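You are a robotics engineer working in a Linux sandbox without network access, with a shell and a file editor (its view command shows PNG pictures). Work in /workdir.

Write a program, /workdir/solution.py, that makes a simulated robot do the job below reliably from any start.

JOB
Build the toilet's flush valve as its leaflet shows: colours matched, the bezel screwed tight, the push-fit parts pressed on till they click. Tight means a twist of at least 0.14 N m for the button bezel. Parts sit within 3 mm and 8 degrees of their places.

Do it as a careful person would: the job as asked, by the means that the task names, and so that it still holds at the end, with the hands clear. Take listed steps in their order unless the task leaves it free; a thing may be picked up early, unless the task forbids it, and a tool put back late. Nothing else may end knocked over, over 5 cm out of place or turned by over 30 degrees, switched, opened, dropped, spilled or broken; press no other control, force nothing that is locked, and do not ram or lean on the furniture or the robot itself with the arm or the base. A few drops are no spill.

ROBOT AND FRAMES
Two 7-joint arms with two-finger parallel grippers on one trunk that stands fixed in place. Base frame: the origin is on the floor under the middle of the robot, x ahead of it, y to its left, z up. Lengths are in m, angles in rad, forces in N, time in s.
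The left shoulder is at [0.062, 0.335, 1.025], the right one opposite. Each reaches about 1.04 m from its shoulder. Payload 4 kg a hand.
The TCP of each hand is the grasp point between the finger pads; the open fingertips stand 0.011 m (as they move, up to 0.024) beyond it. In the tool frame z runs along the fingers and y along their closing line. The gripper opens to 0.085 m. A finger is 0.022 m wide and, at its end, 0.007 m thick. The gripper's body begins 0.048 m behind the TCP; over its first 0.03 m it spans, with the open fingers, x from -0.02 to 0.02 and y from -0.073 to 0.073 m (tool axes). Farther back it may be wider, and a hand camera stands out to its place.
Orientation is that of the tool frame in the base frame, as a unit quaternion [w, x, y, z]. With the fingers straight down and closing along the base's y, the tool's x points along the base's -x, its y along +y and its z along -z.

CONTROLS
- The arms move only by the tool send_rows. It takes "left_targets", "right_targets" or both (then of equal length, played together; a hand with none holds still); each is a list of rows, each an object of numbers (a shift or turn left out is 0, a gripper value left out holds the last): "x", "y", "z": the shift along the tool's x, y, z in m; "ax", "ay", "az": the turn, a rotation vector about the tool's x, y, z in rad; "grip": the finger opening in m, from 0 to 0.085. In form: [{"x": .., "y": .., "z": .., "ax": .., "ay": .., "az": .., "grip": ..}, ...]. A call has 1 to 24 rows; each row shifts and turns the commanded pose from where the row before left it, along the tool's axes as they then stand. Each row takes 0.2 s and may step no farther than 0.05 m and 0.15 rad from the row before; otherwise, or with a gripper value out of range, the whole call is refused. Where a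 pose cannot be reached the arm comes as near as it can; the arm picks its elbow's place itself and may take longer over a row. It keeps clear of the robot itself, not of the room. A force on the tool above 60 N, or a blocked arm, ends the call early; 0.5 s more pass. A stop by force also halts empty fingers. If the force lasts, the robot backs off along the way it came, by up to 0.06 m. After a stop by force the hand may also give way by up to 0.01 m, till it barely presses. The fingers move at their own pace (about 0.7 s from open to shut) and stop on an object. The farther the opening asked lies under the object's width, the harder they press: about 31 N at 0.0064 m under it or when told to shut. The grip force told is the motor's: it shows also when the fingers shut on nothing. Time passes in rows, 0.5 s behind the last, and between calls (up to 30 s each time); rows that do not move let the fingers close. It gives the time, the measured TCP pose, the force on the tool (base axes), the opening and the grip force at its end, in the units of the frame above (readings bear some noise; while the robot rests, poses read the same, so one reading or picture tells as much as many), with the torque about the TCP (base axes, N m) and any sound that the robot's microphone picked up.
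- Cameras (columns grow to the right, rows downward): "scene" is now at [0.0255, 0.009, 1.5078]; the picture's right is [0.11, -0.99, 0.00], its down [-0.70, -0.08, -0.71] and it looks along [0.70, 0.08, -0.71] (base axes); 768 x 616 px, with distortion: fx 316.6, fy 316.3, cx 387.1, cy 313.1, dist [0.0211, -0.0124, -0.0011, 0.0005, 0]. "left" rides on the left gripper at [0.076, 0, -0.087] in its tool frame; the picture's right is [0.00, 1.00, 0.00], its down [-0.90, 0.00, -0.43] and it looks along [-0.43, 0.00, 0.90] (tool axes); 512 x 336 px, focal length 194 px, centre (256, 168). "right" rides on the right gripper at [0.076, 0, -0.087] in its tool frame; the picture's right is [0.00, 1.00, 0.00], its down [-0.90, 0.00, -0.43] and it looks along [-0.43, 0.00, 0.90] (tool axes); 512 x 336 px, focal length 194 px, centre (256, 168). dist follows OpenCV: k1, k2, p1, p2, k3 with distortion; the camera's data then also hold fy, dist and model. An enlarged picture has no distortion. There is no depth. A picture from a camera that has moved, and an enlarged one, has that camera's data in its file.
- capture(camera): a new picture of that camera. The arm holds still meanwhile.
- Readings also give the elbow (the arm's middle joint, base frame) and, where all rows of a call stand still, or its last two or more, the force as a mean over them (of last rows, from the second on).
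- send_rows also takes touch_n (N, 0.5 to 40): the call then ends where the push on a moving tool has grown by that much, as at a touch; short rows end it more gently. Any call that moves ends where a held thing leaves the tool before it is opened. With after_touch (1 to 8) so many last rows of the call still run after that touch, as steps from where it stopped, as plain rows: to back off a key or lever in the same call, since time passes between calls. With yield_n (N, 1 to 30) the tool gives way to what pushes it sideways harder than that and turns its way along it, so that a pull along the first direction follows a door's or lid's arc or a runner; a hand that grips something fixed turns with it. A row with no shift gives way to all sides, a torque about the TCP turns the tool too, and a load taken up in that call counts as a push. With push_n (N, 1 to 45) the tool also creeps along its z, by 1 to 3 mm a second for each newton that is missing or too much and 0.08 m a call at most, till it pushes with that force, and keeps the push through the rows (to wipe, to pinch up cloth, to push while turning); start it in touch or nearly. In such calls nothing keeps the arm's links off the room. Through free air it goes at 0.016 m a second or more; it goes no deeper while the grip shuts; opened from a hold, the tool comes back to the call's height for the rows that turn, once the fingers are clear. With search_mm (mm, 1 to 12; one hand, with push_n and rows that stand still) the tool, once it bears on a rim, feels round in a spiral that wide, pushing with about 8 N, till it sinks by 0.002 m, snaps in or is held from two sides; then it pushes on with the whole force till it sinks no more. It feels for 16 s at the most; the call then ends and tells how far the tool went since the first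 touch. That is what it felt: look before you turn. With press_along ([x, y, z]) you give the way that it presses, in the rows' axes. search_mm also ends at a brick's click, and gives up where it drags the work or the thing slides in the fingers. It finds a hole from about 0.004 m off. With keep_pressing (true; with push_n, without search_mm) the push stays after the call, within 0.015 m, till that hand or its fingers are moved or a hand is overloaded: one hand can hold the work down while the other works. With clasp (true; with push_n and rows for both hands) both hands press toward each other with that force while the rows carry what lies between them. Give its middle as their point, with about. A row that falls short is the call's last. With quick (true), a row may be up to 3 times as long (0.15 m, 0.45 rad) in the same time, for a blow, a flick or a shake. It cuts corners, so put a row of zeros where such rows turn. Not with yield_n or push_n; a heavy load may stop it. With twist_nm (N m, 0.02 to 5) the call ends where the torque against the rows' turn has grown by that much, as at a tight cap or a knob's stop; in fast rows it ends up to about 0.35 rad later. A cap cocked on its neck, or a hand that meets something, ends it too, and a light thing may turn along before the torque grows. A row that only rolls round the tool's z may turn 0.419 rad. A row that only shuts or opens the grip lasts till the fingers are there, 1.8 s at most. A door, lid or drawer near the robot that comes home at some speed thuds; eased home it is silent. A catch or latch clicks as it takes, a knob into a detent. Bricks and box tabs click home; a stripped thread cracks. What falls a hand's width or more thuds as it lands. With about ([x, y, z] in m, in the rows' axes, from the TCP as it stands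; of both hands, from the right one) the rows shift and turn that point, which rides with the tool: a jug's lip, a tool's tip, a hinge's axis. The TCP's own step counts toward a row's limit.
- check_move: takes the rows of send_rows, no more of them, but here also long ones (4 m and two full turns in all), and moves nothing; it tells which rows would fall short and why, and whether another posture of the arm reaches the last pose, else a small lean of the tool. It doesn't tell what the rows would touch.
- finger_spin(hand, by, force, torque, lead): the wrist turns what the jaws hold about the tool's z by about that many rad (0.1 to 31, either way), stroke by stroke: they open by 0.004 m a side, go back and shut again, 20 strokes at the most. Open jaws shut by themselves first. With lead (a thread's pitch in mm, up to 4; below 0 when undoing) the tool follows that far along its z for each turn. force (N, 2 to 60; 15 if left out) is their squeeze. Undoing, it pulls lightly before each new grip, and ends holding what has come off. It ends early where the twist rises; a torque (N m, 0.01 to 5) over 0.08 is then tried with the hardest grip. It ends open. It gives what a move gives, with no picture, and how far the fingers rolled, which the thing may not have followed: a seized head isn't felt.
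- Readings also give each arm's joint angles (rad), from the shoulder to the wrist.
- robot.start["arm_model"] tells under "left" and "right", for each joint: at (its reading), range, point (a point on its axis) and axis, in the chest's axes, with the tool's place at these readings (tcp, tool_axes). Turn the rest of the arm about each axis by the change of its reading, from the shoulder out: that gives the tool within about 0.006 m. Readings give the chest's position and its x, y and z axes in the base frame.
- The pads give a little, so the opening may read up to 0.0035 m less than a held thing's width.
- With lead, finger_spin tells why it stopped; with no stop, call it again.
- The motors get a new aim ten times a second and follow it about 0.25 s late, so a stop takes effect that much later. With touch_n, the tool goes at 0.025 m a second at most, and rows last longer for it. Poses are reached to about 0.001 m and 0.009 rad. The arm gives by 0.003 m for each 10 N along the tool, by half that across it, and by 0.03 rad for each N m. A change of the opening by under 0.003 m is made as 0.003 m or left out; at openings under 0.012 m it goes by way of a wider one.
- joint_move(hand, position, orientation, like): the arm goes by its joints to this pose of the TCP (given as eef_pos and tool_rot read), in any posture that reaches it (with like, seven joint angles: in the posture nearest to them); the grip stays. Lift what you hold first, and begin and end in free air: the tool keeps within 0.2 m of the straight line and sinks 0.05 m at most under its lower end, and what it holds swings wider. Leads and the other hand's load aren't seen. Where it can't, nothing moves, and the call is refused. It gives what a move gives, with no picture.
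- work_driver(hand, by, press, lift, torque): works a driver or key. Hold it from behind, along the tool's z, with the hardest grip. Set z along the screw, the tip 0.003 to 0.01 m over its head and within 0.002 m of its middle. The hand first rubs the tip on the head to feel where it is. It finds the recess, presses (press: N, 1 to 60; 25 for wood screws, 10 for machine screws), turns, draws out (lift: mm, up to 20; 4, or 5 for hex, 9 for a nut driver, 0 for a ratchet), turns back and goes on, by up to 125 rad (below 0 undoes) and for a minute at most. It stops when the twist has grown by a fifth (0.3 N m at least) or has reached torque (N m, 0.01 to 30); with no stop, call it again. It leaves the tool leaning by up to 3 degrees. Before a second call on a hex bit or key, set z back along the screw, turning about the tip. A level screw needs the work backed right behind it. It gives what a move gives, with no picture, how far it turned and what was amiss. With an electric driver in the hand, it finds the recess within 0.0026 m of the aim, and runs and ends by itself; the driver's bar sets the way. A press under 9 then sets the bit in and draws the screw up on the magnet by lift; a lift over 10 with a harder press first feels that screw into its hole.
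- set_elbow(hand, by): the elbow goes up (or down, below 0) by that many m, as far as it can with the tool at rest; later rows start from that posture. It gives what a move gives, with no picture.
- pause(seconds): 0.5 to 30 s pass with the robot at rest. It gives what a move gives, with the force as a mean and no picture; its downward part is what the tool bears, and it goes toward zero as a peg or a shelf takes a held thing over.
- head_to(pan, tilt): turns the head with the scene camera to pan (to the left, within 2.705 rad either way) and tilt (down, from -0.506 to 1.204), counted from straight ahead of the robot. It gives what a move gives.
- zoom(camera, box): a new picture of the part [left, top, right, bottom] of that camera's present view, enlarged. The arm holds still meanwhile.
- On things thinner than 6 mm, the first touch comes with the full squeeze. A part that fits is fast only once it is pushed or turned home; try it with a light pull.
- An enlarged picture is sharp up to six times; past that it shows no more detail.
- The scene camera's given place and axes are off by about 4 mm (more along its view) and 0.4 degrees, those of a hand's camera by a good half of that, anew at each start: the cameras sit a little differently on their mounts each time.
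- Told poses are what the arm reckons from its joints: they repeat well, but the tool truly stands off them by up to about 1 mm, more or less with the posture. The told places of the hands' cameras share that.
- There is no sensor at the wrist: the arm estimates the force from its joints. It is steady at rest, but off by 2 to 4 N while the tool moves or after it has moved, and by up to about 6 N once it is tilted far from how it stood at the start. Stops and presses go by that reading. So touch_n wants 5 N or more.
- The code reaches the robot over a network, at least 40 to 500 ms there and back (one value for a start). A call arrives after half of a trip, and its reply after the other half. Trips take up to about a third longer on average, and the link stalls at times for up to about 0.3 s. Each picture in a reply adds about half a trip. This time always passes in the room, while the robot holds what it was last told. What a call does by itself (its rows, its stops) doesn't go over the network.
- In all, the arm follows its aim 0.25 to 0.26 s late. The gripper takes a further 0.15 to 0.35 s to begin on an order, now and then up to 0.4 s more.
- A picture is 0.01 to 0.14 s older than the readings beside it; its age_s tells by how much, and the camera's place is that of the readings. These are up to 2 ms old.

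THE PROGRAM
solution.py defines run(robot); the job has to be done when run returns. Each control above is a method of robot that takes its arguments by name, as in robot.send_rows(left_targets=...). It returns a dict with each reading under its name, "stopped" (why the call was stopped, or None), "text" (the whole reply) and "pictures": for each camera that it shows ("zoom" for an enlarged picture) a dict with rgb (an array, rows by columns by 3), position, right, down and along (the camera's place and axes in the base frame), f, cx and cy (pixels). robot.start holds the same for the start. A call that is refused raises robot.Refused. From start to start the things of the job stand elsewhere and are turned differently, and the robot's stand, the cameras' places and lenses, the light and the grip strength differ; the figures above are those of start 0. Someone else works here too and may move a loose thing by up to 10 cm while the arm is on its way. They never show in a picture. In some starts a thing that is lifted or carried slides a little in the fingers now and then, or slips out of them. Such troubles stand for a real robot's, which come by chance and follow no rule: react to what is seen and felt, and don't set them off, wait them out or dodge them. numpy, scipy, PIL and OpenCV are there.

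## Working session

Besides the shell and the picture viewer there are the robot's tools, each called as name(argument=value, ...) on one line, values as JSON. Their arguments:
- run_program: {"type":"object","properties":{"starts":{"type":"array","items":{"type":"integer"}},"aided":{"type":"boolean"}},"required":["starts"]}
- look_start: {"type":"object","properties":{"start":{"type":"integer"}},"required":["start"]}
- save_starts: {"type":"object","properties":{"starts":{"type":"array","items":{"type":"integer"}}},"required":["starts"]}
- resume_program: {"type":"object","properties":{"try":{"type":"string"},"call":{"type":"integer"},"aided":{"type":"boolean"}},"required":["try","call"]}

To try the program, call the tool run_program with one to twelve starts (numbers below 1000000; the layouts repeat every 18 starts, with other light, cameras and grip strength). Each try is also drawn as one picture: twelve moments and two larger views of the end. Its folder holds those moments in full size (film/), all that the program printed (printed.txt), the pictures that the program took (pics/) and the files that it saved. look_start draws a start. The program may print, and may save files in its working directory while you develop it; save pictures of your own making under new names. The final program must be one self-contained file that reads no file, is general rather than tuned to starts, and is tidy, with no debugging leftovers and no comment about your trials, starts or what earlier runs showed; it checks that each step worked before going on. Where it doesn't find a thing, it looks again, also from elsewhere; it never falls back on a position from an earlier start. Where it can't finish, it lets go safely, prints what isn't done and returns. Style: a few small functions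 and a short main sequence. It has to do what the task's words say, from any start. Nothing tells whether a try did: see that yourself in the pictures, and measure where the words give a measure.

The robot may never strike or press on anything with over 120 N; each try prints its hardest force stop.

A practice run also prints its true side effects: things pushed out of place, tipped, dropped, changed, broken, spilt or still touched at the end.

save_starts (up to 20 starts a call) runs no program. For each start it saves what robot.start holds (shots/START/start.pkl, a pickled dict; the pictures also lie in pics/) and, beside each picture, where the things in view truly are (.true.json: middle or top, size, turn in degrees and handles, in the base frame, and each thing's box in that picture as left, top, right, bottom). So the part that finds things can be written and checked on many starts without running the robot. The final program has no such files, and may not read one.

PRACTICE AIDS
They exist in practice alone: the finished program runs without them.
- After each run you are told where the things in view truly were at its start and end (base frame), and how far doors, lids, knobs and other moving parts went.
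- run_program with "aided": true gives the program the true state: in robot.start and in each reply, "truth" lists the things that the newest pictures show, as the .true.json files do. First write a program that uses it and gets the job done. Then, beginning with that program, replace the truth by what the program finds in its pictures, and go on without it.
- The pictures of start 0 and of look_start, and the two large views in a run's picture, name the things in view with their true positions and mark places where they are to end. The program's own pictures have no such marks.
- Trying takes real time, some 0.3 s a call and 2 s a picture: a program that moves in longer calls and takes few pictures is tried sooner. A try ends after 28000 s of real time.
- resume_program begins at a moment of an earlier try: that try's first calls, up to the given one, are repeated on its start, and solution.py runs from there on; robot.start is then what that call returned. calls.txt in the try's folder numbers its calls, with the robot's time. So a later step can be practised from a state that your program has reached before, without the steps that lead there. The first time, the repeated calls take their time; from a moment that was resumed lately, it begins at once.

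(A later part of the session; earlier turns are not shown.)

```bash
cd /workdir; cat dev/p/27_find.py dev/p/30_hand.py dev/p/40_arm.py dev/p/50_terrain.py
```

```text
    def find_standing(self, shapes, floor, yaws, rise):
        guesses = [Thing(shapes, frame(UP * floor, turn(UP * yaw))) for yaw in np.radians(yaws)]
        likely, thing = self.find(guesses, [4, 4, rise, 0, 0, 4])
        if likely < 0.05:
            raise Trouble("the jig and the trays are not all to be seen")
        return thing

    def find_part(self, name, floor, taken):
        """Looks for a part upright first, then on its side or upside down. Gives its likeness and the part."""
        headings, spin, best = np.arange(0, 360, 10), 10 * (name == "head"), (0, None)
        upright = [(way, 0, rise) for way in (headings if spin else [0]) for rise in (1, 4, 8, 13, 18, 30)]
        lying = [(way, 90, rise) for way in headings for rise in (2, 8, 15, 30)]
        inverted = [(0, 180, rise) for rise in (1, 4, 8, 15, 30)]
        askew = [(way, lean, 2) for way in headings for lean in (30, 60, 75, 105, 120)]
        for poses, turns, credit in (upright, [0, 0, spin], 1.15), (lying, [9, 9, 9], 1), \
                (inverted, [0, 0, 0], 0.9), (askew, [9, 9, 9], 0.9):
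            guesses = [resting(SHAPES[name], turn(UP * np.radians(way)) @ turn([0, np.radians(lean), 0]),
                               floor + rise * MM) for way, lean, rise in poses]
            likely, part = self.find(guesses, [3, 3, 4, *turns], taken)
            best = max(best, (likely * credit, part), key=first)
            if best[0] > 0.5:
                break
        return best

    def right_way_round(self, name, part):
        """Settles which end is the top, where the outline does not tell."""
        if name == "cage" and tilt(part.pose) > 1:
            views = self.best_views(part)
            return max(part, part.flipped(), key=lambda way: likeness(Thing(CAGE_WINDOWS, way.pose), views, [part]))
        return part.flipped() if name in EITHER_WAY_UP and part.pose[:3, 2] @ [-0.5, 0, 1] < 0 else part


def resting(shapes, axes, floor):
    thing = Thing(shapes, frame(axes=axes))
    return thing.at(shifted(thing.pose, UP * (floor - thing.cloud().min(0)[2]) - thing.middle * [1, 1, 0]))


# ------------------------------------------------------------------------------------ the hand

def fingertip(opening):
    """How far the fingertips stand beyond the TCP."""
    return np.sqrt(0.0568 ** 2 - (opening / 2 - 0.00544) ** 2) - 0.032


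def hand_blocks(opening):
    """The hand at that opening, in the tool frame."""
    y, z = opening / 2 / MM, fingertip(opening) / MM
    middle = (y + 25 + 62) / 2
    finger = [((-11, y, z - 38), (11, y + 7.5, z)), ((-8, y + 7, z - 44), (8, y + 13.5, z - 6)),
              ((-14, y, z - 52), (14, y + 20, z - 36)), ((-14, y + 15, z - 60), (14, max(y + 33, middle - 6), z - 41)),
              ((-14, y + 19, z - 76), (14, max(y + 31, middle + 7), z - 56)), ((-14, 30, z - 103), (14, 70, z - 74)),
              ((-19, min(y + 1, y / 2 + 8), z - 70), (19, y + 13, z - 52))]
    mirrored = [((x0, -y1, z0), (x1, -y0, z1)) for (x0, y0, z0), (x1, y1, z1) in finger]
    body = [((-19, -32, -102), (19, 32, -48)), ((-38, -24, -200), (38, 24, -100)), ((-26, -38, -200), (26, 38, -100)),
            ((-53, -18, -121), (-30, 18, -81)), ((60, -14, -120), (100, 14, -90)), ((30, -47, -167), (81, 47, -135)),
            ((-45, -45, -360), (45, 45, -200))]
    return [Block(None, *corners) for corners in finger + mirrored + body]


def hand_cloud(width, opening):
    """Points on the hand, all the way from that opening till it grips that width."""
    pads = [block.skin(4 * MM)[0] for block in hand_blocks(width)[0:14:7]]
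    rest = [block.skin(5 * MM if block.high[2] > -0.02 else 11 * MM) for block in hand_blocks(opening)]
    grown = [points + out * 3 * MM * (points[:, 2:] < -0.025) for points, out in rest]
    return np.concatenate(pads + grown).astype(np.float32)


@dataclass
class Grasp:
    """The tool's pose in a part's frame, the width that it grips and how poor a hold that is."""
    tool: np.ndarray
    width: float
    flaw: float


@cache
def grasps(name):
    """All sound ways to hold a part, with the closing line across its axis."""
    body, found = Thing(SHAPES[name], frame()).cloud(2 * MM), []
    for rank, (bottom, top, width) in enumerate(GRIPS[name]):
        tip, blocks = fingertip(width * MM), hand_blocks((width + 2) * MM)
        band = np.outer(np.arange(bottom + 0.25, top, 0.5) * MM, UP)
        for lean in np.arange(-2.4, 2.41, 0.15):
            corner = np.clip(-np.sin(lean) / 0.55, -1, 1)
            heights = np.linspace(bottom - 2, top - 3, 7) + 5 * (abs(lean) > 1.6)
            on_pad = [(8 * corner, 2), (7 * corner, 4.5), (0, 9), (-7 * corner, 2.5)]
            for (x, back), height in itertools.product(on_pad, heights):
                tool = frame(UP * height * MM - aim(0, lean) @ [x * MM, 0, tip - back * MM], aim(0, lean))
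                x, _, z = local(tool, band).T
                depth = np.min([11 * MM - abs(x), tip - z, z - tip + 34 * MM], 0)
                held = 0.5 * ramp(depth, 0, 3 * MM).sum()
                inside = local(tool, body)
                inside = np.concatenate([inside, inside[inside[:, 2] < -0.01] - 5 * MM * UP])
                if held >= 3.5 and not any(block.holds(inside).any() for block in blocks):
                    found.append(Grasp(tool, width * MM, 3 * rank + 6 * max(0, 1 - held / min(top - bottom, 16)) ** 2))
    return found


# ------------------------------------------------------------------------------------- the arm

class Link:
    """Calls the robot and listens: clicks counts the parts heard to go home, less those heard to come off."""

    def __init__(self, robot):
        self.robot, self.clicks = robot, 0

    def __call__(self, control, **arguments):
        try:
            reply = getattr(self.robot, control)(**arguments)
        except self.robot.Refused as refusal:
            raise Trouble(f"the robot refused a call: {refusal}") from refusal
        for sound in re.findall("snap|click|pop", " ".join(re.findall("heard:.*", reply["text"]))):
            self.clicks += -1 if sound == "pop" else 1
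        return reply


class Arm:
    """One arm with its gripper and camera."""
    UPPER, LOWER, WRIST = 0.4208, 0.3143, 0.3095
    POSTURE = [-0.25, -0.4, 0.2, 1.88, -0.15, 1.2, 0.48]  # at rest, with the elbow up

    def __init__(self, link, side):
        self.link, self.side, self.sign = link, side, 1 if side == "left" else -1
        self.shoulder = np.array([0.062, 0.335 * self.sign, 1.025])
        self.reply, self.mount = link("pause", seconds=0.5), np.eye(4)
        self.load, self.width = None, 0.0  # the held part in the tool's frame, and its width
        whole = View(link("capture", camera=side)["pictures"][side], self.mount, None)
        self.camera, self.lens, self.size = np.linalg.inv(self.pose) @ whole.told, whole.lens, whole.size
        self.rest = self.with_eye_at([0.36, 0.42 * self.sign, 1.28], aim(0, 0.5))

    def read(self, name):
        return np.array(self.reply[f"{self.side}_{name}"])

    @property
    def pose(self):
        return frame(self.read("eef_pos"), Rotation.from_quat(np.roll(self.read("tool_rot"), -1)).as_matrix())

    @property
    def opening(self):
        return float(np.clip(self.read("width"), 0, 0.085))

    @property
    def at_rest(self):
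        return distance(self.pose, self.rest) < 0.02

    @property
    def held(self):
        return self.load.at(self.pose @ self.load.pose)

    def cloud(self):
        """Points on the hand and its load, in the tool's frame."""
        load = [self.load.cloud(3 * MM)] if self.load else []
        return np.concatenate([hand_cloud(self.opening, self.opening), *load], dtype=np.float32)

    def wrist(self, poses):
        return poses[..., :3, 3] - self.WRIST * poses[..., :3, 2] - self.shoulder

    def strain(self, poses):
        """How near each pose is to the arm's limits: 0 in comfort, over 1 out of reach."""
        shape, poses = poses.shape[:-2], poses.reshape(-1, 4, 4)
        wrist = self.wrist(poses)
        far = np.linalg.norm(wrist, axis=-1)
        fold = np.clip((far ** 2 + self.LOWER ** 2 - self.UPPER ** 2) / (2 * far * self.LOWER), -1, 1)
        slope = np.arccos(wrist[:, 2] / far) + np.arccos(fold)
        tool = turn(np.outer(slope, [0, -1, 0])) @ turn(np.outer(-heading(wrist), UP)) @ poses[:, :3, :3]
        swing, bend, roll = heading(tool[:, :, 2]), np.arccos(tool[:, 2, 2].clip(-1, 1)), heading(tool[:, 2] * [1, -1, 0])
        twist = wrap(heading(poses[:, :3, 1] @ turn(-UP * np.pi / 2)) - heading(wrist))
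        return np.max([(far - 0.64) / 0.06, (0.38 - far) / 0.06, (bend - 1.7) / 0.25, (0.6 - bend) / 0.3,
                       (abs(swing) - 1.2) / 0.8, (np.maximum(abs(roll), abs(twist)) - 2.1) / 0.7, 0 * far], 0).reshape(shape)

    def in_reach(self, pose, about=None):
        """The pose, slanted outward or inward about a point (else the TCP) as far as it takes to reach it."""
        about, slants = pose[:3, 3] if about is None else about, np.arange(-12, 25) / 20
        axes = turn(np.outer(slants, unit(np.cross(about - self.shoulder, UP))))
        poses = frame(about - axes @ about, axes) @ pose
        return poses[np.argmin(abs(slants) + 3 * np.maximum(self.strain(poses), 0.7))]

    def way(self, goals, step):
        """Poses in short steps from the present one through the goals, the wrist unwinding on the way."""
        poses = [self.pose, *goals]
        stops = np.array([[*pose[:3, 3], *aim_angles(pose[:3, :3])] for pose in poses])
        unwound = heading(self.wrist(np.array(poses)))
        unwound[0] -= self.sign * self.read("joint angles")[6]
        stops[:, 3] = unwound + wrap(stops[:, 3] - unwound)
        way = [stops[0]]
        for here, there in zip(stops, stops[1:]):
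            count = max(np.linalg.norm((there - here)[:3]) / step, np.abs(there - here)[3:].sum() / 0.14)
            way.extend(np.linspace(here, there, int(count) + 2)[1:])
        return np.array([frame(stop[:3], aim(*stop[3:])) for stop in way])

    def send(self, rows, **options):
        """Plays rows; tells whether they ran to their end."""
        for start in range(0, len(rows), 24):
            self.reply = self.link("send_rows", **{f"{self.side}_targets": rows[start:start + 24]}, **options)
            if self.reply["stopped"]:
                return False
        return True

    def follow(self, poses, **options):
        steps = np.linalg.inv(poses[:-1]) @ poses[1:]
        steps = np.hstack([steps[:, :3, 3], Rotation.from_matrix(steps[:, :3, :3]).as_rotvec()])
        return self.send([dict(zip(("x", "y", "z", "ax", "ay", "az"), step)) for step in steps.tolist()], **options)

    def move(self, *goals, step=0.04, **options):
        return self.follow(self.way(goals, step), **options)

    def go(self, *goals, step=0.04):
        arrived = self.move(*goals, step=min(step, 0.025) if self.load else step)
        self.check_grip()
        if not arrived or distance(self.pose, goals[-1]) > 12 * MM:
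            raise Trouble(f"the {self.side} arm did not get there: {self.reply['stopped'] or 'out of reach'}")

    def lower(self, goal, force=6.0):
        """Sinks gently to the goal or to a touch; gives how far over the goal it ends."""
        self.move(raised(goal, min(12 * MM, self.pose[2, 3] - goal[2, 3])), goal, step=3 * MM, touch_n=force)
        return self.pose[2, 3] - goal[2, 3]

    def press(self, force):
        """Pushes straight down with that force, and eases off again."""
        goal = raised(self.pose, -(force + 8) * MM)
        if self.move(goal, step=2 * MM, touch_n=force):
            self.move(raised(self.pose, self.pose[2, 3] - goal[2, 3]))

    def unwind(self):
        """At rest: brings the elbow back up, since it drifts sideways as the arm works."""
        if np.abs(self.read("joint angles") - self.POSTURE).max() > 0.25:
            with suppress(Trouble):
                self.reply = self.link("joint_move", hand=self.side, position=self.read("eef_pos").tolist(),
                                       orientation=self.read("tool_rot").tolist(), like=self.POSTURE)

    def grip(self, opening):
        self.send([{"grip": float(np.clip(opening, 0, 0.085))}])

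    def close_on(self, part, width):
        self.grip(width - 8 * MM)
        self.load, self.width = part.at(np.linalg.inv(self.pose) @ part.pose), width
        self.check_grip()

    def check_grip(self):
        if self.load and not -4.5 * MM < self.opening - self.width < 3 * MM:
            self.load = None
            raise Trouble("the fingers do not hold it")

    def let_go(self):
        self.grip(self.width + PLAY)
        self.load = None

    def with_eye_at(self, eye, axes):
        return frame(eye - axes @ self.camera[:3, 3], axes)

    def vantage(self, target, far, spin, slant):
        """A comfortable pose that shows target; the hand is spun, and slants outward about as much as asked."""
        out = heading(target - self.shoulder)
        axes = aim(out, slant) @ turn(-UP * spin)
        return self.in_reach(self.with_eye_at(target - far * axes @ [-0.17, 0, 0.985], axes), target)

    def zoom(self, middle, height):
        self.reply = self.link("pause", seconds=0.5)
        half = self.size / 2 * np.clip(height / self.size[1], 1 / 6, 1)
        middle = np.clip(middle, half, self.size - half)
        picture = self.link("zoom", camera=self.side, box=[*map(float, middle - half), *map(float, middle + half)])
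        return View(picture["pictures"]["zoom"], self.mount, Thing(hand_blocks(self.opening), self.pose))

    def look(self, points, margin=10 * MM):
        """An enlarged picture of these points."""
        points = local(self.pose @ self.camera, points) @ self.lens.T
        depths = np.maximum(points[:, 2:], 0.05)
        pixels, margin = points[:, :2] / depths, margin * self.lens[0, 0] / depths
        low, high = np.clip([(pixels - margin).min(0), (pixels + margin).max(0)], 0, self.size)
        return self.zoom((low + high) / 2, max((high - low) / self.size) * self.size[1])

    def see_load(self, view):
        """Measures how the load sits between the pads: it may have slid or swung."""
        axis, across = self.held.pose[:3, 2], self.pose[:3, 1]
        about = frame(self.pose[:3, 3], np.transpose([unit(np.cross(across, axis)), across, axis]))
        about = shifted(about, self.pose[:3, 2] * (fingertip(self.opening) - 9 * MM))
        slides = [(0, z) for z in (0, 3, 6, -3, -6, -9, -12)] + [(x, z) for x in (-7, -3, 3, 7) for z in (0, -4)]
        guesses = [self.held.moved(np.array([x, 0, z, 0, 0, 0]) * MM, about) for x, z in slides]
        pads = Thing(hand_blocks(self.opening - 2 * MM)[0:14:7], self.pose)
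        likely, held = best_fit(guesses, view, [2, 2, 1.5, 1, 12, 8 * (len(self.load.shapes) > 2)], [pads], about)
        if likely < 0.15:
            raise Trouble("it does not show between the fingers")
        self.load = held.at(np.linalg.inv(self.pose) @ held.pose)

    def overview(self):
        """A wide picture of what lies beyond the fingers."""
        return self.zoom(self.size * [0.5, 0], 0.59 * self.size[1])


# ------------------------------------------------------------------------------------ planning

class Terrain:
    """How high things stand at each spot of a millimetre grid, and how near it is to things of unknown height."""
    LOW, SHAPE = np.array([0.15, -0.75], np.float32), (850, 1500)
    MARGINS = [(1, 0.5), (2.5, 1.5), (6, 2.5), (12, 4)]  # sideways and upward, mm
    WEIGHTS = np.array([10, 1.5, 0.8, 0.5])

    def __init__(self, floor, unknown, things):
        self.floor, points = floor, np.concatenate([thing.cloud(0.9 * MM) for thing in things])
        self.ground = np.float32(floor + 35 * MM * (unknown.ravel() > 12))
        np.maximum.at(self.ground, self.cells(points), np.float32(points[:, 2]))
        self.maps = np.stack([*(cv2.dilate(self.ground.reshape(self.SHAPE), disc(sideways)) + upward * MM
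                                for sideways, upward in self.MARGINS), unknown], -1).reshape(-1, 5)

    @classmethod
    def cells(cls, points):
        i, j = (np.clip(((points[..., k] - cls.LOW[k]) / MM).astype(np.int32), 0, cls.SHAPE[k] - 1) for k in (0, 1))
        return i * cls.SHAPE[1] + j

    @classmethod
    def room(cls, free):
        """How far (mm) each spot is from the nearest that is not free."""
        return cv2.distanceTransform(np.uint8(free).reshape(cls.SHAPE), cv2.DIST_L2, 3)

    @classmethod
    def unknown(cls, known, foreign):
        """How deep (mm) each spot lies in a margin round the foreign things, or well beyond the known ones."""
        bare, beyond = np.ones((2, *cls.SHAPE), np.uint8)
        bare.flat[cls.cells(foreign)] = 0
        spots = np.divmod(cls.cells(np.concatenate([known, known * [0, 1, 1]])), cls.SHAPE[1])
        cv2.fillConvexPoly(beyond, cv2.convexHull(np.transpose(spots[::-1])), 0)
        beyond[:cls.cells(known).min() // cls.SHAPE[1]] = 0
        return np.maximum(cls.room(cls.room(bare) < 13), np.clip(cls.room(beyond) / 8 - 7, 0, 12))

    def depths(self, poses, cloud):
        """For each pose of a cloud: how far it dips under each margin and, last, into the unknown."""
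        found = []
        for batch in np.array_split(np.float32(poses), len(poses) // 50 + 1):
            points = cloud @ batch[:, :3, :3].transpose(0, 2, 1) + batch[:, None, :3, 3]
            *heights, unknown = np.moveaxis(self.maps.take(self.cells(points), 0), -1, 0)
            dips = [height - points[..., 2] for height in heights] + [unknown * (points[..., 2] < self.floor + 0.3)]
            found.append(np.transpose([dip.max(1) for dip in dips]))
        return np.concatenate(found)

    def crowding(self, poses, cloud):
        """For each pose of a cloud: 0 when well clear of everything, about 2 for a near miss, over 10 for a hit."""
        depths = self.depths(poses, cloud)
        return (ramp(depths[:, :4], 0, MM) @ self.WEIGHTS + np.maximum(depths[:, 0], 0) / MM
                + 6 * np.sqrt(depths[:, 4] / 12))

    def clear_over(self, poses, cloud):
        """The poses of a cloud, raised where it is not well over everything."""
        dips = self.depths(poses.reshape(-1, 4, 4), cloud)[:, 3].reshape(poses.shape[:-2])
        return raised(poses, np.maximum(dips + 8 * MM, 0))

    def roomy_spots(self, tray):
        """The two spots on a tray's floor that lie farthest from everything, and from each other."""
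        spots = carry(tray.pose, tray.shapes[0].skin(4 * MM)[0] * [1, 1, 0] + 4 * MM * UP)
        room = self.room(self.ground < spots[0, 2] + 3 * MM).flat[self.cells(spots)]
        best = spots[room.argmax()]
        return best, spots[np.minimum(room, np.linalg.norm(spots - best, axis=1) / (2 * MM)).argmax()]

    def settled(self, thing):
        """The thing at rest on what lies under it, if that is near."""
        cloud = thing.cloud(2 * MM)
        lowest = cloud[cloud[:, 2] < cloud[:, 2].min() + MM]
        drop = np.median(self.ground[self.cells(lowest)]) - cloud[:, 2].min()
        return thing.at(shifted(thing.pose, UP * drop * (-9 * MM < drop < 9 * MM)))


SPINS = frame(axes=turn(np.outer(np.radians(np.arange(0, 360, 10)), UP)))


@dataclass
class Plan:
    """An arm, a grasp, the tool's pose in the part's frame and, if it can't go straight to its seat, a stopover."""
    cost: float
    arm: Arm
    grasp: Grasp
    tool: np.ndarray
    stopover: np.ndarray


def efforts(arms, options, pose, terrain, rise):
    """The cost of holding a part at that pose and of lifting it by rise, for each arm, grasp and spin."""
    tools = pose @ SPINS @ np.array([grasp.tool for grasp in options])[:, None]
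    widths, slant = np.array([[grasp.width] for grasp in options]), np.arccos(-tools[..., 2, 2].clip(-1, 1))
    strain = np.array([np.maximum(arm.strain(tools), arm.strain(raised(tools, rise))) for arm in arms])
    sound = (strain < 1) & (slant < 1.3) & (abs(tools[..., 2, 1]) < 0.15)
    costs = np.where(sound, 4 * strain ** 2 + slant ** 4 + 0.5 * slant ** 2, np.inf)
    for width in np.unique(widths):
        chosen = sound.any(0) & (widths == width)
        costs[:, chosen] += terrain.crowding(tools[chosen], hand_cloud(width, width + PLAY))
    return costs + [[grasp.flaw / 2] for grasp in options]


def best_plan(arms, name, taking, putting, stopover=None):
    """The cheapest grasp for both ends of a carry. Only the head's turn about its axis matters."""
    costs = taking + (putting if name == "head" else putting.min(-1, keepdims=True))
    arm, grasp, spin = np.unravel_index(costs.argmin(), costs.shape)
    grasp = grasps(name)[grasp]
    return Plan(costs.min(), arms[arm], grasp, SPINS[spin] @ grasp.tool, stopover)
```

```bash
cd /workdir; cat dev/p/60_bench.py
```

```text
# ----------------------------------------------------------------------------------- the bench

class Bench:
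    """The arms and all that stands on the counter, as last seen."""

    def __init__(self, robot):
        self.link = Link(robot)
        self.arms = [Arm(self.link, side) for side in ("left", "right")]
        self.todo, self.built, self.loose, self.trays, self.missed = list(STEPS), {}, {}, [], []
        self.rows = itertools.cycle([(0.42, 0.45), (0.56, 0.3), (0.67, 0.35)])
        self.floor, self.unknown, self.mishaps = None, None, 0

    def whim(self, *shape):
        """Small extra costs that make each try after a mishap differ from the one before."""
        return np.random.default_rng(self.mishaps).random(shape) * min(self.mishaps / 2, 2)

    def things(self, *without):
        return [thing for thing in (*self.built.values(), *self.loose.values())
                if not any(thing is other for other in without)]

    def terrain(self, *without):
        return Terrain(self.floor, self.unknown, self.trays + self.things(*without))

    def seat(self, step):
        """The step's part at its place."""
        onto, jig = self.built[step.onto].pose, self.built["jig"].pose
        axes = jig[:3, :3] @ turn(UP * HEAD_LEAD * (step.part == "head"))
        return Thing(SHAPES[step.part], frame(carry(onto, np.array(step.seat) * MM), axes))

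    def head_offset(self):
        """How far anticlockwise the head stands on the jig."""
        return wrap(heading(self.built["head"].pose[:3, 0]) - heading(self.built["jig"].pose[:3, 0]))

    def valve(self):
        """The jig and all that is built on it, as one thing."""
        jig, *parts = self.built.values()
        shapes = [shape.placed(np.linalg.inv(jig.pose) @ part.pose) for part in parts for shape in part.shapes]
        return Thing(JIG + shapes, jig.pose)

    def fittings(self):
        """Points on what stands out of the jig's plate."""
        cloud = self.valve().cloud(8 * MM)
        return cloud[cloud[:, 2] > self.floor + 22 * MM]

    def see_jig(self, view, screens):
        """Measures where the jig has got to."""
        likely, valve = best_fit([self.valve()], view, [10, 10, 0, 0, 0, 5], [*screens, *self.loose.values()])
        if likely < 0.25:
            raise Trouble("the jig is not where it was seen")
        self.move_jig(valve.pose)

    def move_jig(self, pose):
        """Takes note of the jig's new pose; what is built on it goes along."""
        change = pose @ np.linalg.inv(self.built["jig"].pose)
        self.built = {name: thing.at(change @ thing.pose) for name, thing in self.built.items()}

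    def sweep(self):
        """Wide pictures of the whole counter. The hands stay high and end at rest. No sweep is like the last."""
        views = []
        for arm in self.arms:
            arm.grip(0.085)
            for y, (x, lean) in zip(np.arange(0.03, 0.52, 0.06), self.rows):
                arm.go(arm.with_eye_at([x, y * arm.sign, 1.27], aim(0, lean)))
                views.append(arm.overview())
            arm.go(arm.rest)
            arm.unwind()
            next(self.rows)
        return views

    def get_acquainted(self):
        """Finds the jig, calibrates both hand cameras on it and takes stock."""
        for arm in self.arms:
            arm.go(raised(arm.pose, max(1.17 - arm.pose[2, 3], 0)))
        for arm in self.arms[::-1]:
            arm.go(arm.rest)
            arm.unwind()
        views, fits = self.sweep(), []
        survey = Survey(views)
        jig = self.built["jig"] = survey.find_standing(JIG, survey.counter(), range(0, 360, 3), 6)
        self.floor = jig.pose[2, 3]
        for arm in self.arms:
            own = [view for view in views if view.mount is arm.mount and view.holds(jig.cloud()).mean() > 0.7]
            for stance in (0.35, -1.3, 0.55), (0.25, -0.8, 0.1), (0.25, 0.8, 0.1), (0.35, 1.3, 0.55), (0.35, 0, 0.9):
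                arm.go(arm.vantage(jig.middle, *stance))
                own.append(arm.look(self.fittings()))
            arm.go(arm.rest)
            arm.unwind()
            fits.append(calibrate(jig, own).pose)
        self.built["jig"] = jig.at(frame(np.mean(fits, 0)[:3, 3], turn(UP * heading(np.mean(fits, 0)[:3, 0]))))
        self.floor = self.built["jig"].pose[2, 3]
        self.take_stock(views)

    def find_jig_again(self, views):
        """Finds the jig, with all that is built on it, wherever it stands now."""
        valve = self.valve()
        yaws = np.degrees(heading(valve.pose[:3, 0])) + np.arange(-45, 46, 3)
        self.move_jig(Survey(views).find_standing(valve.shapes, self.floor, yaws, 0).pose)

    def take_stock(self, views):
        """Finds the trays, the loose parts and foreign things. Every other time, it skips what misled it twice."""
        survey, self.loose = Survey(views, self.built.values()), {}
        twice = itertools.combinations(self.missed, 2) if self.mishaps % 2 == 0 else ()
        mirages = [one for one, other in twice if np.linalg.norm(one.middle - other.middle) < 10 * MM]
        self.trays = [survey.find_standing(shapes, self.floor, range(-90, 90, 3), 0) for shapes in TRAYS]
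        wanted = [step for step in self.todo if step.name not in self.built]
        for step in sorted(wanted, key=lambda step: -len(Thing(SHAPES[step.part], frame()).cloud())):
            likely, part = survey.find_part(step.part, self.floor, self.things() + mirages)
            if likely > 0.25:
                self.loose[step] = survey.right_way_round(step.part, part)
        known, standing = self.trays + self.things(), [*self.trays, self.built["jig"]]
        foreign = Survey(views, known).foreign(standing, self.floor)
        foreign = foreign[foreign[:, 0] > min(tray.cloud()[:, 0].min() for tray in self.trays)]
        self.unknown = Terrain.unknown(np.concatenate([thing.cloud() for thing in known]), foreign)
        bare = Terrain(self.floor, self.unknown, standing)
        self.loose = {step: bare.settled(part) for step, part in self.loose.items()}

    def plan(self, step):
        """The best way to carry a step's part to its seat, or first to a spot from where that is easier."""
        if step not in self.loose:
            raise Trouble("it is nowhere to be seen")
        name, part, terrain = step.part, self.loose[step], self.terrain(self.loose[step])
        seat = raised(self.seat(step).pose, step.slides * MM)
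        putting = efforts(self.arms, grasps(name), seat, terrain, (step.mouth - step.slides + 30) * MM)
        taking = efforts(self.arms, grasps(name), part.pose, terrain, 0.06) + self.whim(2, 1, len(SPINS))
        direct = best_plan(self.arms, name, taking, putting)
        plans = [(direct.cost, direct)]
        for stopover in self.stopovers(name, part, terrain) if direct.cost > 10 else ():
            there = efforts(self.arms, grasps(name), stopover, terrain, 0.06)
            plan = best_plan(self.arms, name, taking, there, stopover)
            plans.append((plan.cost + best_plan(self.arms, name, there, putting).cost / 2 + 2, plan))
        cost, plan = min(plans, key=first)
        if not np.isfinite(cost):
            raise Trouble("it is out of reach")
        return plan

    def stopovers(self, name, part, terrain):
        """Poses in which a part may be set down in a tray: standing if it has a foot, lying if it does not stand."""
        yaws = [turn(UP * yaw) for yaw in np.radians(np.arange(0, 360, 45))]
        standing = yaws if name == "head" else [] if "rod" in name else yaws[:1]
        lying = [] if standing and tilt(part.pose) < 0.5 else [yaw @ turn([0, np.pi / 2, 0]) for yaw in yaws]
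        spots = itertools.chain(*map(terrain.roomy_spots, self.trays))
        return [shifted(resting(SHAPES[name], axes, 0).pose, spot) for spot in spots for axes in standing + lying]

    def park(self, arm):
        if not arm.at_rest:
            self.cross(arm, arm.rest)
            arm.unwind()

    def travel(self, arm, goal):
        """Goes to a pose, the other hand being at rest."""
        self.park(next(other for other in self.arms if other is not arm))
        self.cross(arm, goal)

    def cross(self, arm, goal):
        """Goes to a pose by the lowest way that leads well over everything and stays within reach."""
        terrain, cloud, routes = self.terrain(), arm.cloud(), []
        for height in min(arm.pose[2, 3], goal[2, 3]) + np.arange(0, 0.36, 0.02):
            tops = [raised(pose, height - pose[2, 3]) for pose in (arm.pose, goal) if pose[2, 3] < height - MM]
            stops = [*map(arm.in_reach, arm.way([*tops, goal], 0.075)[1:-1]), goal]
            way = arm.way(stops, 0.01)
            spare = np.minimum(0.4 * np.minimum(distance(way, arm.pose), distance(way, goal)), 0.02)
            routes.append((terrain.crowding(raised(way, -spare), cloud).sum() + 8 * height
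                           + 20 * max(arm.strain(way).max(), 0.9), stops))
        arm.go(*min(routes, key=first)[1])
```

```bash
cd /workdir; cat dev/p/70_steps.py
```

```text
# ------------------------------------------------------------------------------------- looking

def hovering(terrain, arm, poses, spot):
    """The poses, raised clear of everything and slanted about that spot where they would be out of reach."""
    poses = [arm.in_reach(pose, spot) for pose in terrain.clear_over(poses, arm.cloud())]
    return terrain.clear_over(np.array(poses), arm.cloud())


def viewpoint(bench, arm, wanted, thing, spot):
    """Of these poses, raised clear, a near one from which the camera sees much of the thing round that spot."""
    poses, seen = hovering(bench.terrain(), arm, wanted, spot), []
    for pose in poses:
        screens = [Thing(hand_blocks(arm.opening), pose), *bench.things(thing)]
        screens += [arm.load.at(pose @ arm.load.pose)] if arm.load else []
        points, _ = thing.edges((pose @ arm.camera)[:3, 3], screens)
        ahead = local(pose @ arm.camera, points)
        shown = (np.abs(ahead[:, :2]) < ahead[:, 2:] * [1.1, 0.7]).all(1)
        seen.append(np.sum(shown * np.exp(-np.linalg.norm(points - spot, axis=1) / 0.015)))
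    far = distance(poses @ arm.camera, frame(spot)) + 0.7 * distance(poses, frame(spot))
    slant = np.linalg.norm((poses - wanted)[:, :3, 2], axis=1)
    costs = far / 0.08 - np.log(np.array(seen) + 0.1) + 2 * arm.strain(poses) ** 4 + 5 * slant
    return poses[np.argmin(costs + bench.whim(len(poses)))]


def look_over(bench, step, plan, gap):
    """Hovers over a loose part and measures where it is."""
    arm, part = plan.arm, bench.loose[step]
    hover = bench.terrain().clear_over(part.pose @ plan.tool, hand_cloud(plan.grasp.width, plan.grasp.width + PLAY))
    bench.travel(arm, arm.in_reach(raised(hover, gap)) if gap else hover)
    arm.grip(plan.grasp.width + PLAY)
    view, about = arm.look(part.cloud(), 14 * MM), frame(part.middle, turn(UP * heading(part.pose[:3, 2])))
    guesses, spans = [part], [7, 7, 0, 0, 0, 10 * (step.part == "head")]
    if tilt(part.pose) > 0.01:
        below, spans = bench.terrain(part), [7, 7, 1, 0, 3, 10]
        guesses += [below.settled(part.moved(np.radians([0, 0, 0, 0, tip, 0]), about)) for tip in (-10, -5, 5, 10)]
    likely, found = best_fit(guesses, view, spans, bench.things(part), about)
    if likely < 0.35:
        bench.missed.append(part)
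        raise Trouble("it is not where it was seen")
    bench.loose[step] = found


def line_up(bench, arm, step):
    """Measures the load and what it goes onto in the same pictures. Gives the tool's pose with the part seated."""
    def seated():
        seat = bench.seat(step).pose
        return seat @ best_spin(bench, arm, step, raised(seat, step.slides * MM)) @ np.linalg.inv(arm.load.pose)

    def beside(tool):
        return shifted(tool, np.outer(np.linspace(-0.06, 0.06, 9), unit(np.cross(tool[:3, 1], UP))))

    tool, jig = seated(), bench.built["jig"]
    tool = raised(tool, bench.fittings()[:, 2].max() + 0.02 - carry(tool, arm.cloud())[:, 2].min())
    bench.travel(arm, viewpoint(bench, arm, beside(tool), jig, jig.middle))
    arm.see_load(arm.look(arm.held.cloud()))
    bench.see_jig(arm.look(bench.fittings()), [arm.held])
    for _ in range(3):
        onto, mouth = bench.built[step.onto], bench.seat(step).pose[:3, 3] + UP * step.mouth * MM
        bench.travel(arm, viewpoint(bench, arm, beside(raised(seated(), (step.mouth + 10) * MM)), onto, mouth))
        near = onto.cloud()[np.linalg.norm(onto.cloud() - mouth, axis=1) < max(arm.width * 0.7, 0.02)]
        view = arm.look(np.concatenate([arm.held.cloud(), near]), 6 * MM)
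        arm.see_load(view)
        spans = [3, 3, 0, 0, 0, 10 * (step.onto == "head")]
        likely, onto = best_fit([onto], view, spans, [arm.held, *bench.things(onto)])
        if likely < 0.1:
            raise Trouble("its seat does not show")
        bench.built[step.onto] = onto
        if tilt(arm.held.pose) < 0.05:
            break
    return seated()


def inspect(bench, step):
    """Looks at a step's part, from up to three sides. Gives how high over its seat it is."""
    bench.built.setdefault(step.name, bench.seat(step))
    top = bench.built[step.name].pose[:3, 3] * [1, 1, 0] + UP * bench.built[step.name].cloud()[:, 2].max()
    arm = min(bench.arms, key=lambda arm: distance(arm.pose, frame(top)))
    axes = (arm.pose if distance(arm.pose, frame(top)) < 0.15 else arm.vantage(top, 0.2, 0, 0.4))[:3, :3]
    poses = arm.with_eye_at(top + ring(0.1, 0.15, np.arange(12) * np.pi / 6), axes)
    for doubt in 1, 2, 3:
        bench.travel(arm, viewpoint(bench, arm, poses, bench.built[step.name], top))
        expected = bench.built.pop(step.name)
        with suppress(Trouble):
            bench.see_jig(arm.look(bench.fittings()), [expected])
            return see_seated(bench, arm, step, doubt)
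        bench.built[step.name] = expected
        poses = poses[np.argsort(distance(poses, arm.pose))[3:]]
    del bench.built[step.name]
    raise Trouble("it is not on the jig")


def see_seated(bench, arm, step, doubt):
    seat, gap = bench.seat(step), max(3, step.mouth / 8)
    guesses = [seat.at(raised(seat.pose, rise * MM)) for rise in np.arange(0, step.mouth + 1, gap)]
    view = arm.look(np.concatenate([guesses[0].cloud(), guesses[-1].cloud()]))
    spans = [1 + doubt / 2, 1 + doubt / 2, gap * 0.7, 3 * doubt, 3 * doubt, 15 * (step.part == "head")]
    likely, part = best_fit(guesses, view, spans, bench.things())
    if likely < 0.42:
        raise Trouble("it does not show on its seat")
    rise = part.middle[2] - seat.middle[2]
    bench.built[step.name] = part.at(frame(seat.pose[:3, 3] + UP * rise * (rise > 2 * MM),
                                           turn(UP * heading(part.pose[:3, 0]))))
    return rise


def watch_head(bench, arm, turned, free):
    """Looks at the head through the bezel. While the bezel is free, the head moves only with the jig."""
    head, bezel, jig = (bench.built[name] for name in ("head", "bezel", "jig"))
    view, doubt = arm.look(bezel.cloud(), 6 * MM), 0 if free else turned / 2
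    guess = head.at(head.pose @ frame(axes=turn(-UP * doubt)))
    likely, seen = best_fit([guess], view, [4, 4, 0, 0, 0, np.degrees(doubt) + 6], [bezel])
    if likely < 0.3:
        raise Trouble("the head does not show under it")
    change = seen.pose @ np.linalg.inv(head.pose) if free else frame((seen.pose - head.pose)[:3, 3])
    bench.move_jig(change @ jig.pose)
    bench.built["head"] = seen


# ------------------------------------------------------------------------------------ handling

def take(bench, step):
    """Takes up a step's part. Gives the plan by which it is held."""
    for gap in 0.05, 0:
        plan = bench.plan(step)
        look_over(bench, step, plan, gap)
    arm, part = plan.arm, bench.loose[step]
    goal = part.pose @ plan.tool
    arm.go(raised(goal, arm.pose[2, 3] - goal[2, 3] - 3 * MM))
    if arm.lower(goal) > 2.5 * MM:
        raise Trouble("something is in the fingers' way")
    arm.close_on(bench.loose.pop(step), plan.grasp.width)
    arm.go(raised(arm.pose, 0.035), step=0.01)
    return plan


def best_spin(bench, arm, step, pose):
    """The turn about its axis with which the load is best put at that pose."""
    hold = np.linalg.inv(arm.load.pose)
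    costs = efforts([arm], [Grasp(hold, arm.width, 0)], pose, bench.terrain(), 0.04)[0, 0]
    costs += 0.3 * Rotation.from_matrix((np.linalg.inv(arm.pose) @ pose @ SPINS @ hold)[:, :3, :3]).magnitude()
    spin = 0 if step.part == "head" else costs.argmin()
    if not np.isfinite(costs[spin]):
        raise Trouble("it sits badly in the fingers")
    return SPINS[spin]


def slide_on(bench, arm, step, seated):
    """Lowers the load into or over the mouth, trying round it as well. Tells whether it entered."""
    dip = bench.terrain().depths(seated[None], hand_cloud(arm.width, arm.width + PLAY))[0, 2]
    end = -2 * MM if step.click else np.clip(dip + 2 * MM, THREAD + 2 * MM if step.part == "bezel" else MM, step.slides * MM)
    bench.travel(arm, raised(seated, (step.mouth + 10) * MM))
    for miss in np.zeros(3), *ring(1.2 * MM, 0, np.arange(6) * np.pi / 3):
        for rise in 7, 4.5, 2:
            arm.go(raised(shifted(seated, miss), (step.mouth + rise) * MM))
        arm.lower(raised(shifted(seated, miss), end), 10 if step.click else 6)
        arm.check_grip()
        if arm.pose[2, 3] - seated[2, 3] < (step.mouth - 2.5) * MM:
            return True
        arm.go(raised(arm.pose, 6 * MM))
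    return False


def withdraw(bench, arm):
    """Raises the hand straight up, till it is over what it held."""
    arm.go(bench.terrain().clear_over(raised(arm.pose, 0.02), arm.cloud()), step=0.015)


def press_in_grip(bench, arm, step):
    """Presses a push fit ever harder, till it clicks or slides through the fingers. Tells whether to let go."""
    lowest = arm.pose[2, 3] - np.ptp(arm.held.cloud()[:, 2]) / 4
    for force in range(14, step.click, 7):
        if bench.link.clicks < 1 and arm.pose[2, 3] > lowest:
            arm.press(force)
    if step.wobbly and bench.link.clicks < 1:
        withdraw(bench, arm)
        return False
    return True


def put(bench, arm, step):
    """Puts the load on its seat."""
    if not any(slide_on(bench, arm, step, line_up(bench, arm, step)) and press_in_grip(bench, arm, step)
               for _ in range(3)):
        raise Trouble("it does not go on")
    arm.let_go()
    bench.built[step.name] = bench.seat(step)
    withdraw(bench, arm)


def set_down(bench, arm, step, pose):
    """Leaves the load in a tray, at that pose."""
    goal = pose @ np.linalg.inv(arm.load.pose)
    bench.travel(arm, bench.terrain().clear_over(raised(goal, 0.02), arm.cloud()))
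    arm.lower(goal)
    bench.loose[step] = arm.load.at(pose)
    arm.let_go()
    withdraw(bench, arm)


def press_on_top(bench, step):
    """Presses a part home with the fingertips on its top: ever harder, till it clicks."""
    part = bench.built[step.name]
    tip, top = fingertip(step.fingers * MM), local(part.pose, part.cloud(2 * MM))[:, 2].max()
    options = [Grasp(frame(UP * (top + 5 * MM) - aim(0, lean) @ [-11 * MM * np.sign(lean), 0, tip], aim(0, lean)),
                     step.fingers * MM, 2 * abs(lean)) for lean in np.arange(-9, 10) / 10]
    costs = efforts(bench.arms, options, part.pose, bench.terrain(part), 0.02)
    arm, grasp, spin = np.unravel_index(costs.argmin(), costs.shape)
    arm, goal = bench.arms[arm], part.pose @ SPINS[spin] @ options[grasp].tool
    bench.travel(arm, bench.terrain().clear_over(raised(goal, 0.02), arm.cloud()))
    arm.grip(step.fingers * MM)
    arm.go(raised(goal, 8 * MM))
    arm.lower(raised(goal, -10 * MM))
    before = bench.link.clicks
    for share in 0.6, 0.8, 1:
        if bench.link.clicks <= before:
            arm.press(share * (step.click or 12))
    withdraw(bench, arm)


def screw_grasp(bench, seat):
    """An arm, and its tool's pose relative to the bezel's seat, from which it can turn by a quarter."""
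    options = grasps("bezel")
    costs = efforts(bench.arms, options, seat, bench.terrain(bench.built["bezel"]), 0.04)
    costs = np.max([np.roll(costs, shift, -1) for shift in range(10)], 0)
    costs += [[3 * np.arccos(-grasp.tool[2, 2])] for grasp in options]
    if not np.isfinite(costs.min()):
        raise Trouble("it cannot be turned within reach")
    arm, grasp, spin = np.unravel_index(costs.argmin(), costs.shape)
    return bench.arms[arm], SPINS[spin] @ options[grasp].tool, options[grasp].width


def stroke(bench, arm, hold, free):
    """Turns the gripped bezel by up to a quarter turn. Gives the angle, and whether the bezel is tight.

    The wrist cannot feel so small a twist. But the head gives way in the cage at well over the twist
    that is asked, so the bezel is tight once the head goes along with it. Past the angle that is
    sure to be free, the hand turns only as far at a time as the head may go.
    """
    done = 0
    while done < np.pi / 2 - 0.07:
        before = bench.head_offset()
        room = (before + HEAD_LIMIT) % (2 * np.pi) - 0.03
        by = min(np.pi / 2 - done, max(free - done, room, 0.07))
        if not arm.follow(arc(hold, 0, by)):
            raise Trouble(f"the hand was stopped: {arm.reply['stopped']}")
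        done += by
        watch_head(bench, arm, by, done < free + 0.01)
        if -HEAD_LIMIT < bench.head_offset() < -0.025 and wrap(before - bench.head_offset()) > 0.4 * by:
            return done, True
    return done, False


def arc(hold, begin, end):
    """The tool's poses as it turns clockwise about the z axis."""
    return frame(axes=turn(np.outer(np.linspace(begin, end, int(abs(end - begin) / 0.1) + 2), -UP))) @ hold


def screw(bench, step, rise):
    """Screws the bezel tight, bearing down a little so that the jig stands fast."""
    def over_seat():
        return frame(bench.seat(step).pose[:3, 3] + 3 * MM * UP)

    free = (min(rise, THREAD) - 1.2 * MM) / PITCH * 2 * np.pi
    arm, hold, width = screw_grasp(bench, over_seat())
    bench.travel(arm, raised(over_seat() @ hold, 0.035))
    arm.grip(width + 2 * PLAY)
    arm.lower(over_seat() @ hold)
    for _ in range(24):
        arm.go(over_seat() @ hold)
        arm.grip(width - 8 * MM)
        if abs(arm.opening - width) > 4.5 * MM:
            raise Trouble("the fingers do not hold it")
        arm.follow(np.array([hold, raised(hold, -3 * MM)]))
        done, tight = stroke(bench, arm, hold, free)
        arm.grip(width + 2 * PLAY)
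        free -= done
        if tight:
            return withdraw(bench, arm)
        arm.go(*over_seat() @ arc(hold, done, 0)[1:])
    raise Trouble("it does not get tight")


# ------------------------------------------------------------------------------------- the job

def fetch(bench, step):
    """Brings a step's part onto its seat, by way of a stopover where no one grip will do."""
    for _ in range(3):
        for arm in bench.arms:
            bench.park(arm)
        plan = take(bench, step)
        if plan.stopover is None:
            return put(bench, plan.arm, step)
        set_down(bench, plan.arm, step, plan.stopover @ best_spin(bench, plan.arm, step, plan.stopover))
    raise Trouble("no grip brings it to its seat")


def do(bench, step):
    """Carries out a step and checks it."""
    if step.name not in bench.built:
        fetch(bench, step)
    rise = inspect(bench, step)
    if step.part == "bezel":
        screw(bench, step, rise)
        if bench.link.clicks < 0:
            press_on_top(bench, next(each for each in STEPS if each.name == step.onto))
        rise = inspect(bench, step)
    elif rise > 2 * MM or step.click and bench.link.clicks < 1:
        press_on_top(bench, step)
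        rise = inspect(bench, step)
    if rise > 2 * MM:
        raise Trouble("it is not down on its seat")


def clear_away(bench, step):
    """Leaves in a tray whatever is still held, and brings the hands to rest."""
    for arm in sorted((arm for arm in bench.arms if not arm.at_rest), key=lambda arm: arm.pose[2, 3]):
        if not arm.load:
            arm.grip(arm.opening + PLAY)
        with suppress(Trouble):
            withdraw(bench, arm)
        if arm.load:
            put_back(bench, arm, step)
        bench.park(arm)


def put_back(bench, arm, step):
    """Sets the load down wherever that is easiest: standing or lying if the grip allows, else as it is held."""
    terrain, hold = bench.terrain(), Grasp(np.linalg.inv(arm.load.pose), arm.width, 0)
    askew = resting(arm.load.shapes, arm.held.pose[:3, :3], 0).pose
    options = [(pose, 0) for pose in bench.stopovers(step.part, arm.held, terrain)]
    options += [(shifted(askew, spot), 8) for tray in bench.trays for spot in terrain.roomy_spots(tray)]
    costs = np.array([efforts([arm], [hold], pose, terrain, 0.04)[0, 0] + extra for pose, extra in options])
    option, spin = np.unravel_index((costs + bench.whim(*costs.shape)).argmin(), costs.shape)
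    set_down(bench, arm, step, options[option][0] @ SPINS[spin])


def look_again(bench, step):
    """After a mishap: finds the jig and every loose part anew, and sees whether the step's part is on the jig."""
    clear_away(bench, step)
    views = bench.sweep()
    bench.built.pop(step.name, None)
    bench.find_jig_again(views)
    with suppress(Trouble):
        inspect(bench, step)
    bench.take_stock(views)


def persist(bench, name, action, recovery=None):
    """Tries an action till it has worked, a few times at most. Tells whether it did."""
    for bench.mishaps in range(8):
        try:
            if bench.mishaps and recovery:
                recovery()
            action()
            return True
        except Exception as trouble:
            print(f"{name}: {trouble}")
    return False


def let_go_here(arm):
    """The last resort: sets the load down on whatever lies under it."""
    above = arm.pose
    arm.move(raised(above, -0.3), step=3 * MM, touch_n=6)
    arm.let_go()
    arm.move(above)


def run(robot):
    bench, step = Bench(robot), STEPS[0]
    going = persist(bench, "looking round", bench.get_acquainted)
    while going and bench.todo:
        step, bench.link.clicks = bench.todo[0], 0
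        going = persist(bench, step.name, partial(do, bench, step), partial(look_again, bench, step))
        if going:
            bench.todo.pop(0)
    persist(bench, "clearing away", partial(clear_away, bench, step))
    for arm in bench.arms:
        if arm.load:
            let_go_here(arm)
    print(f"Not done: {', '.join(step.name for step in bench.todo)}." if bench.todo else "The valve is built.")
```

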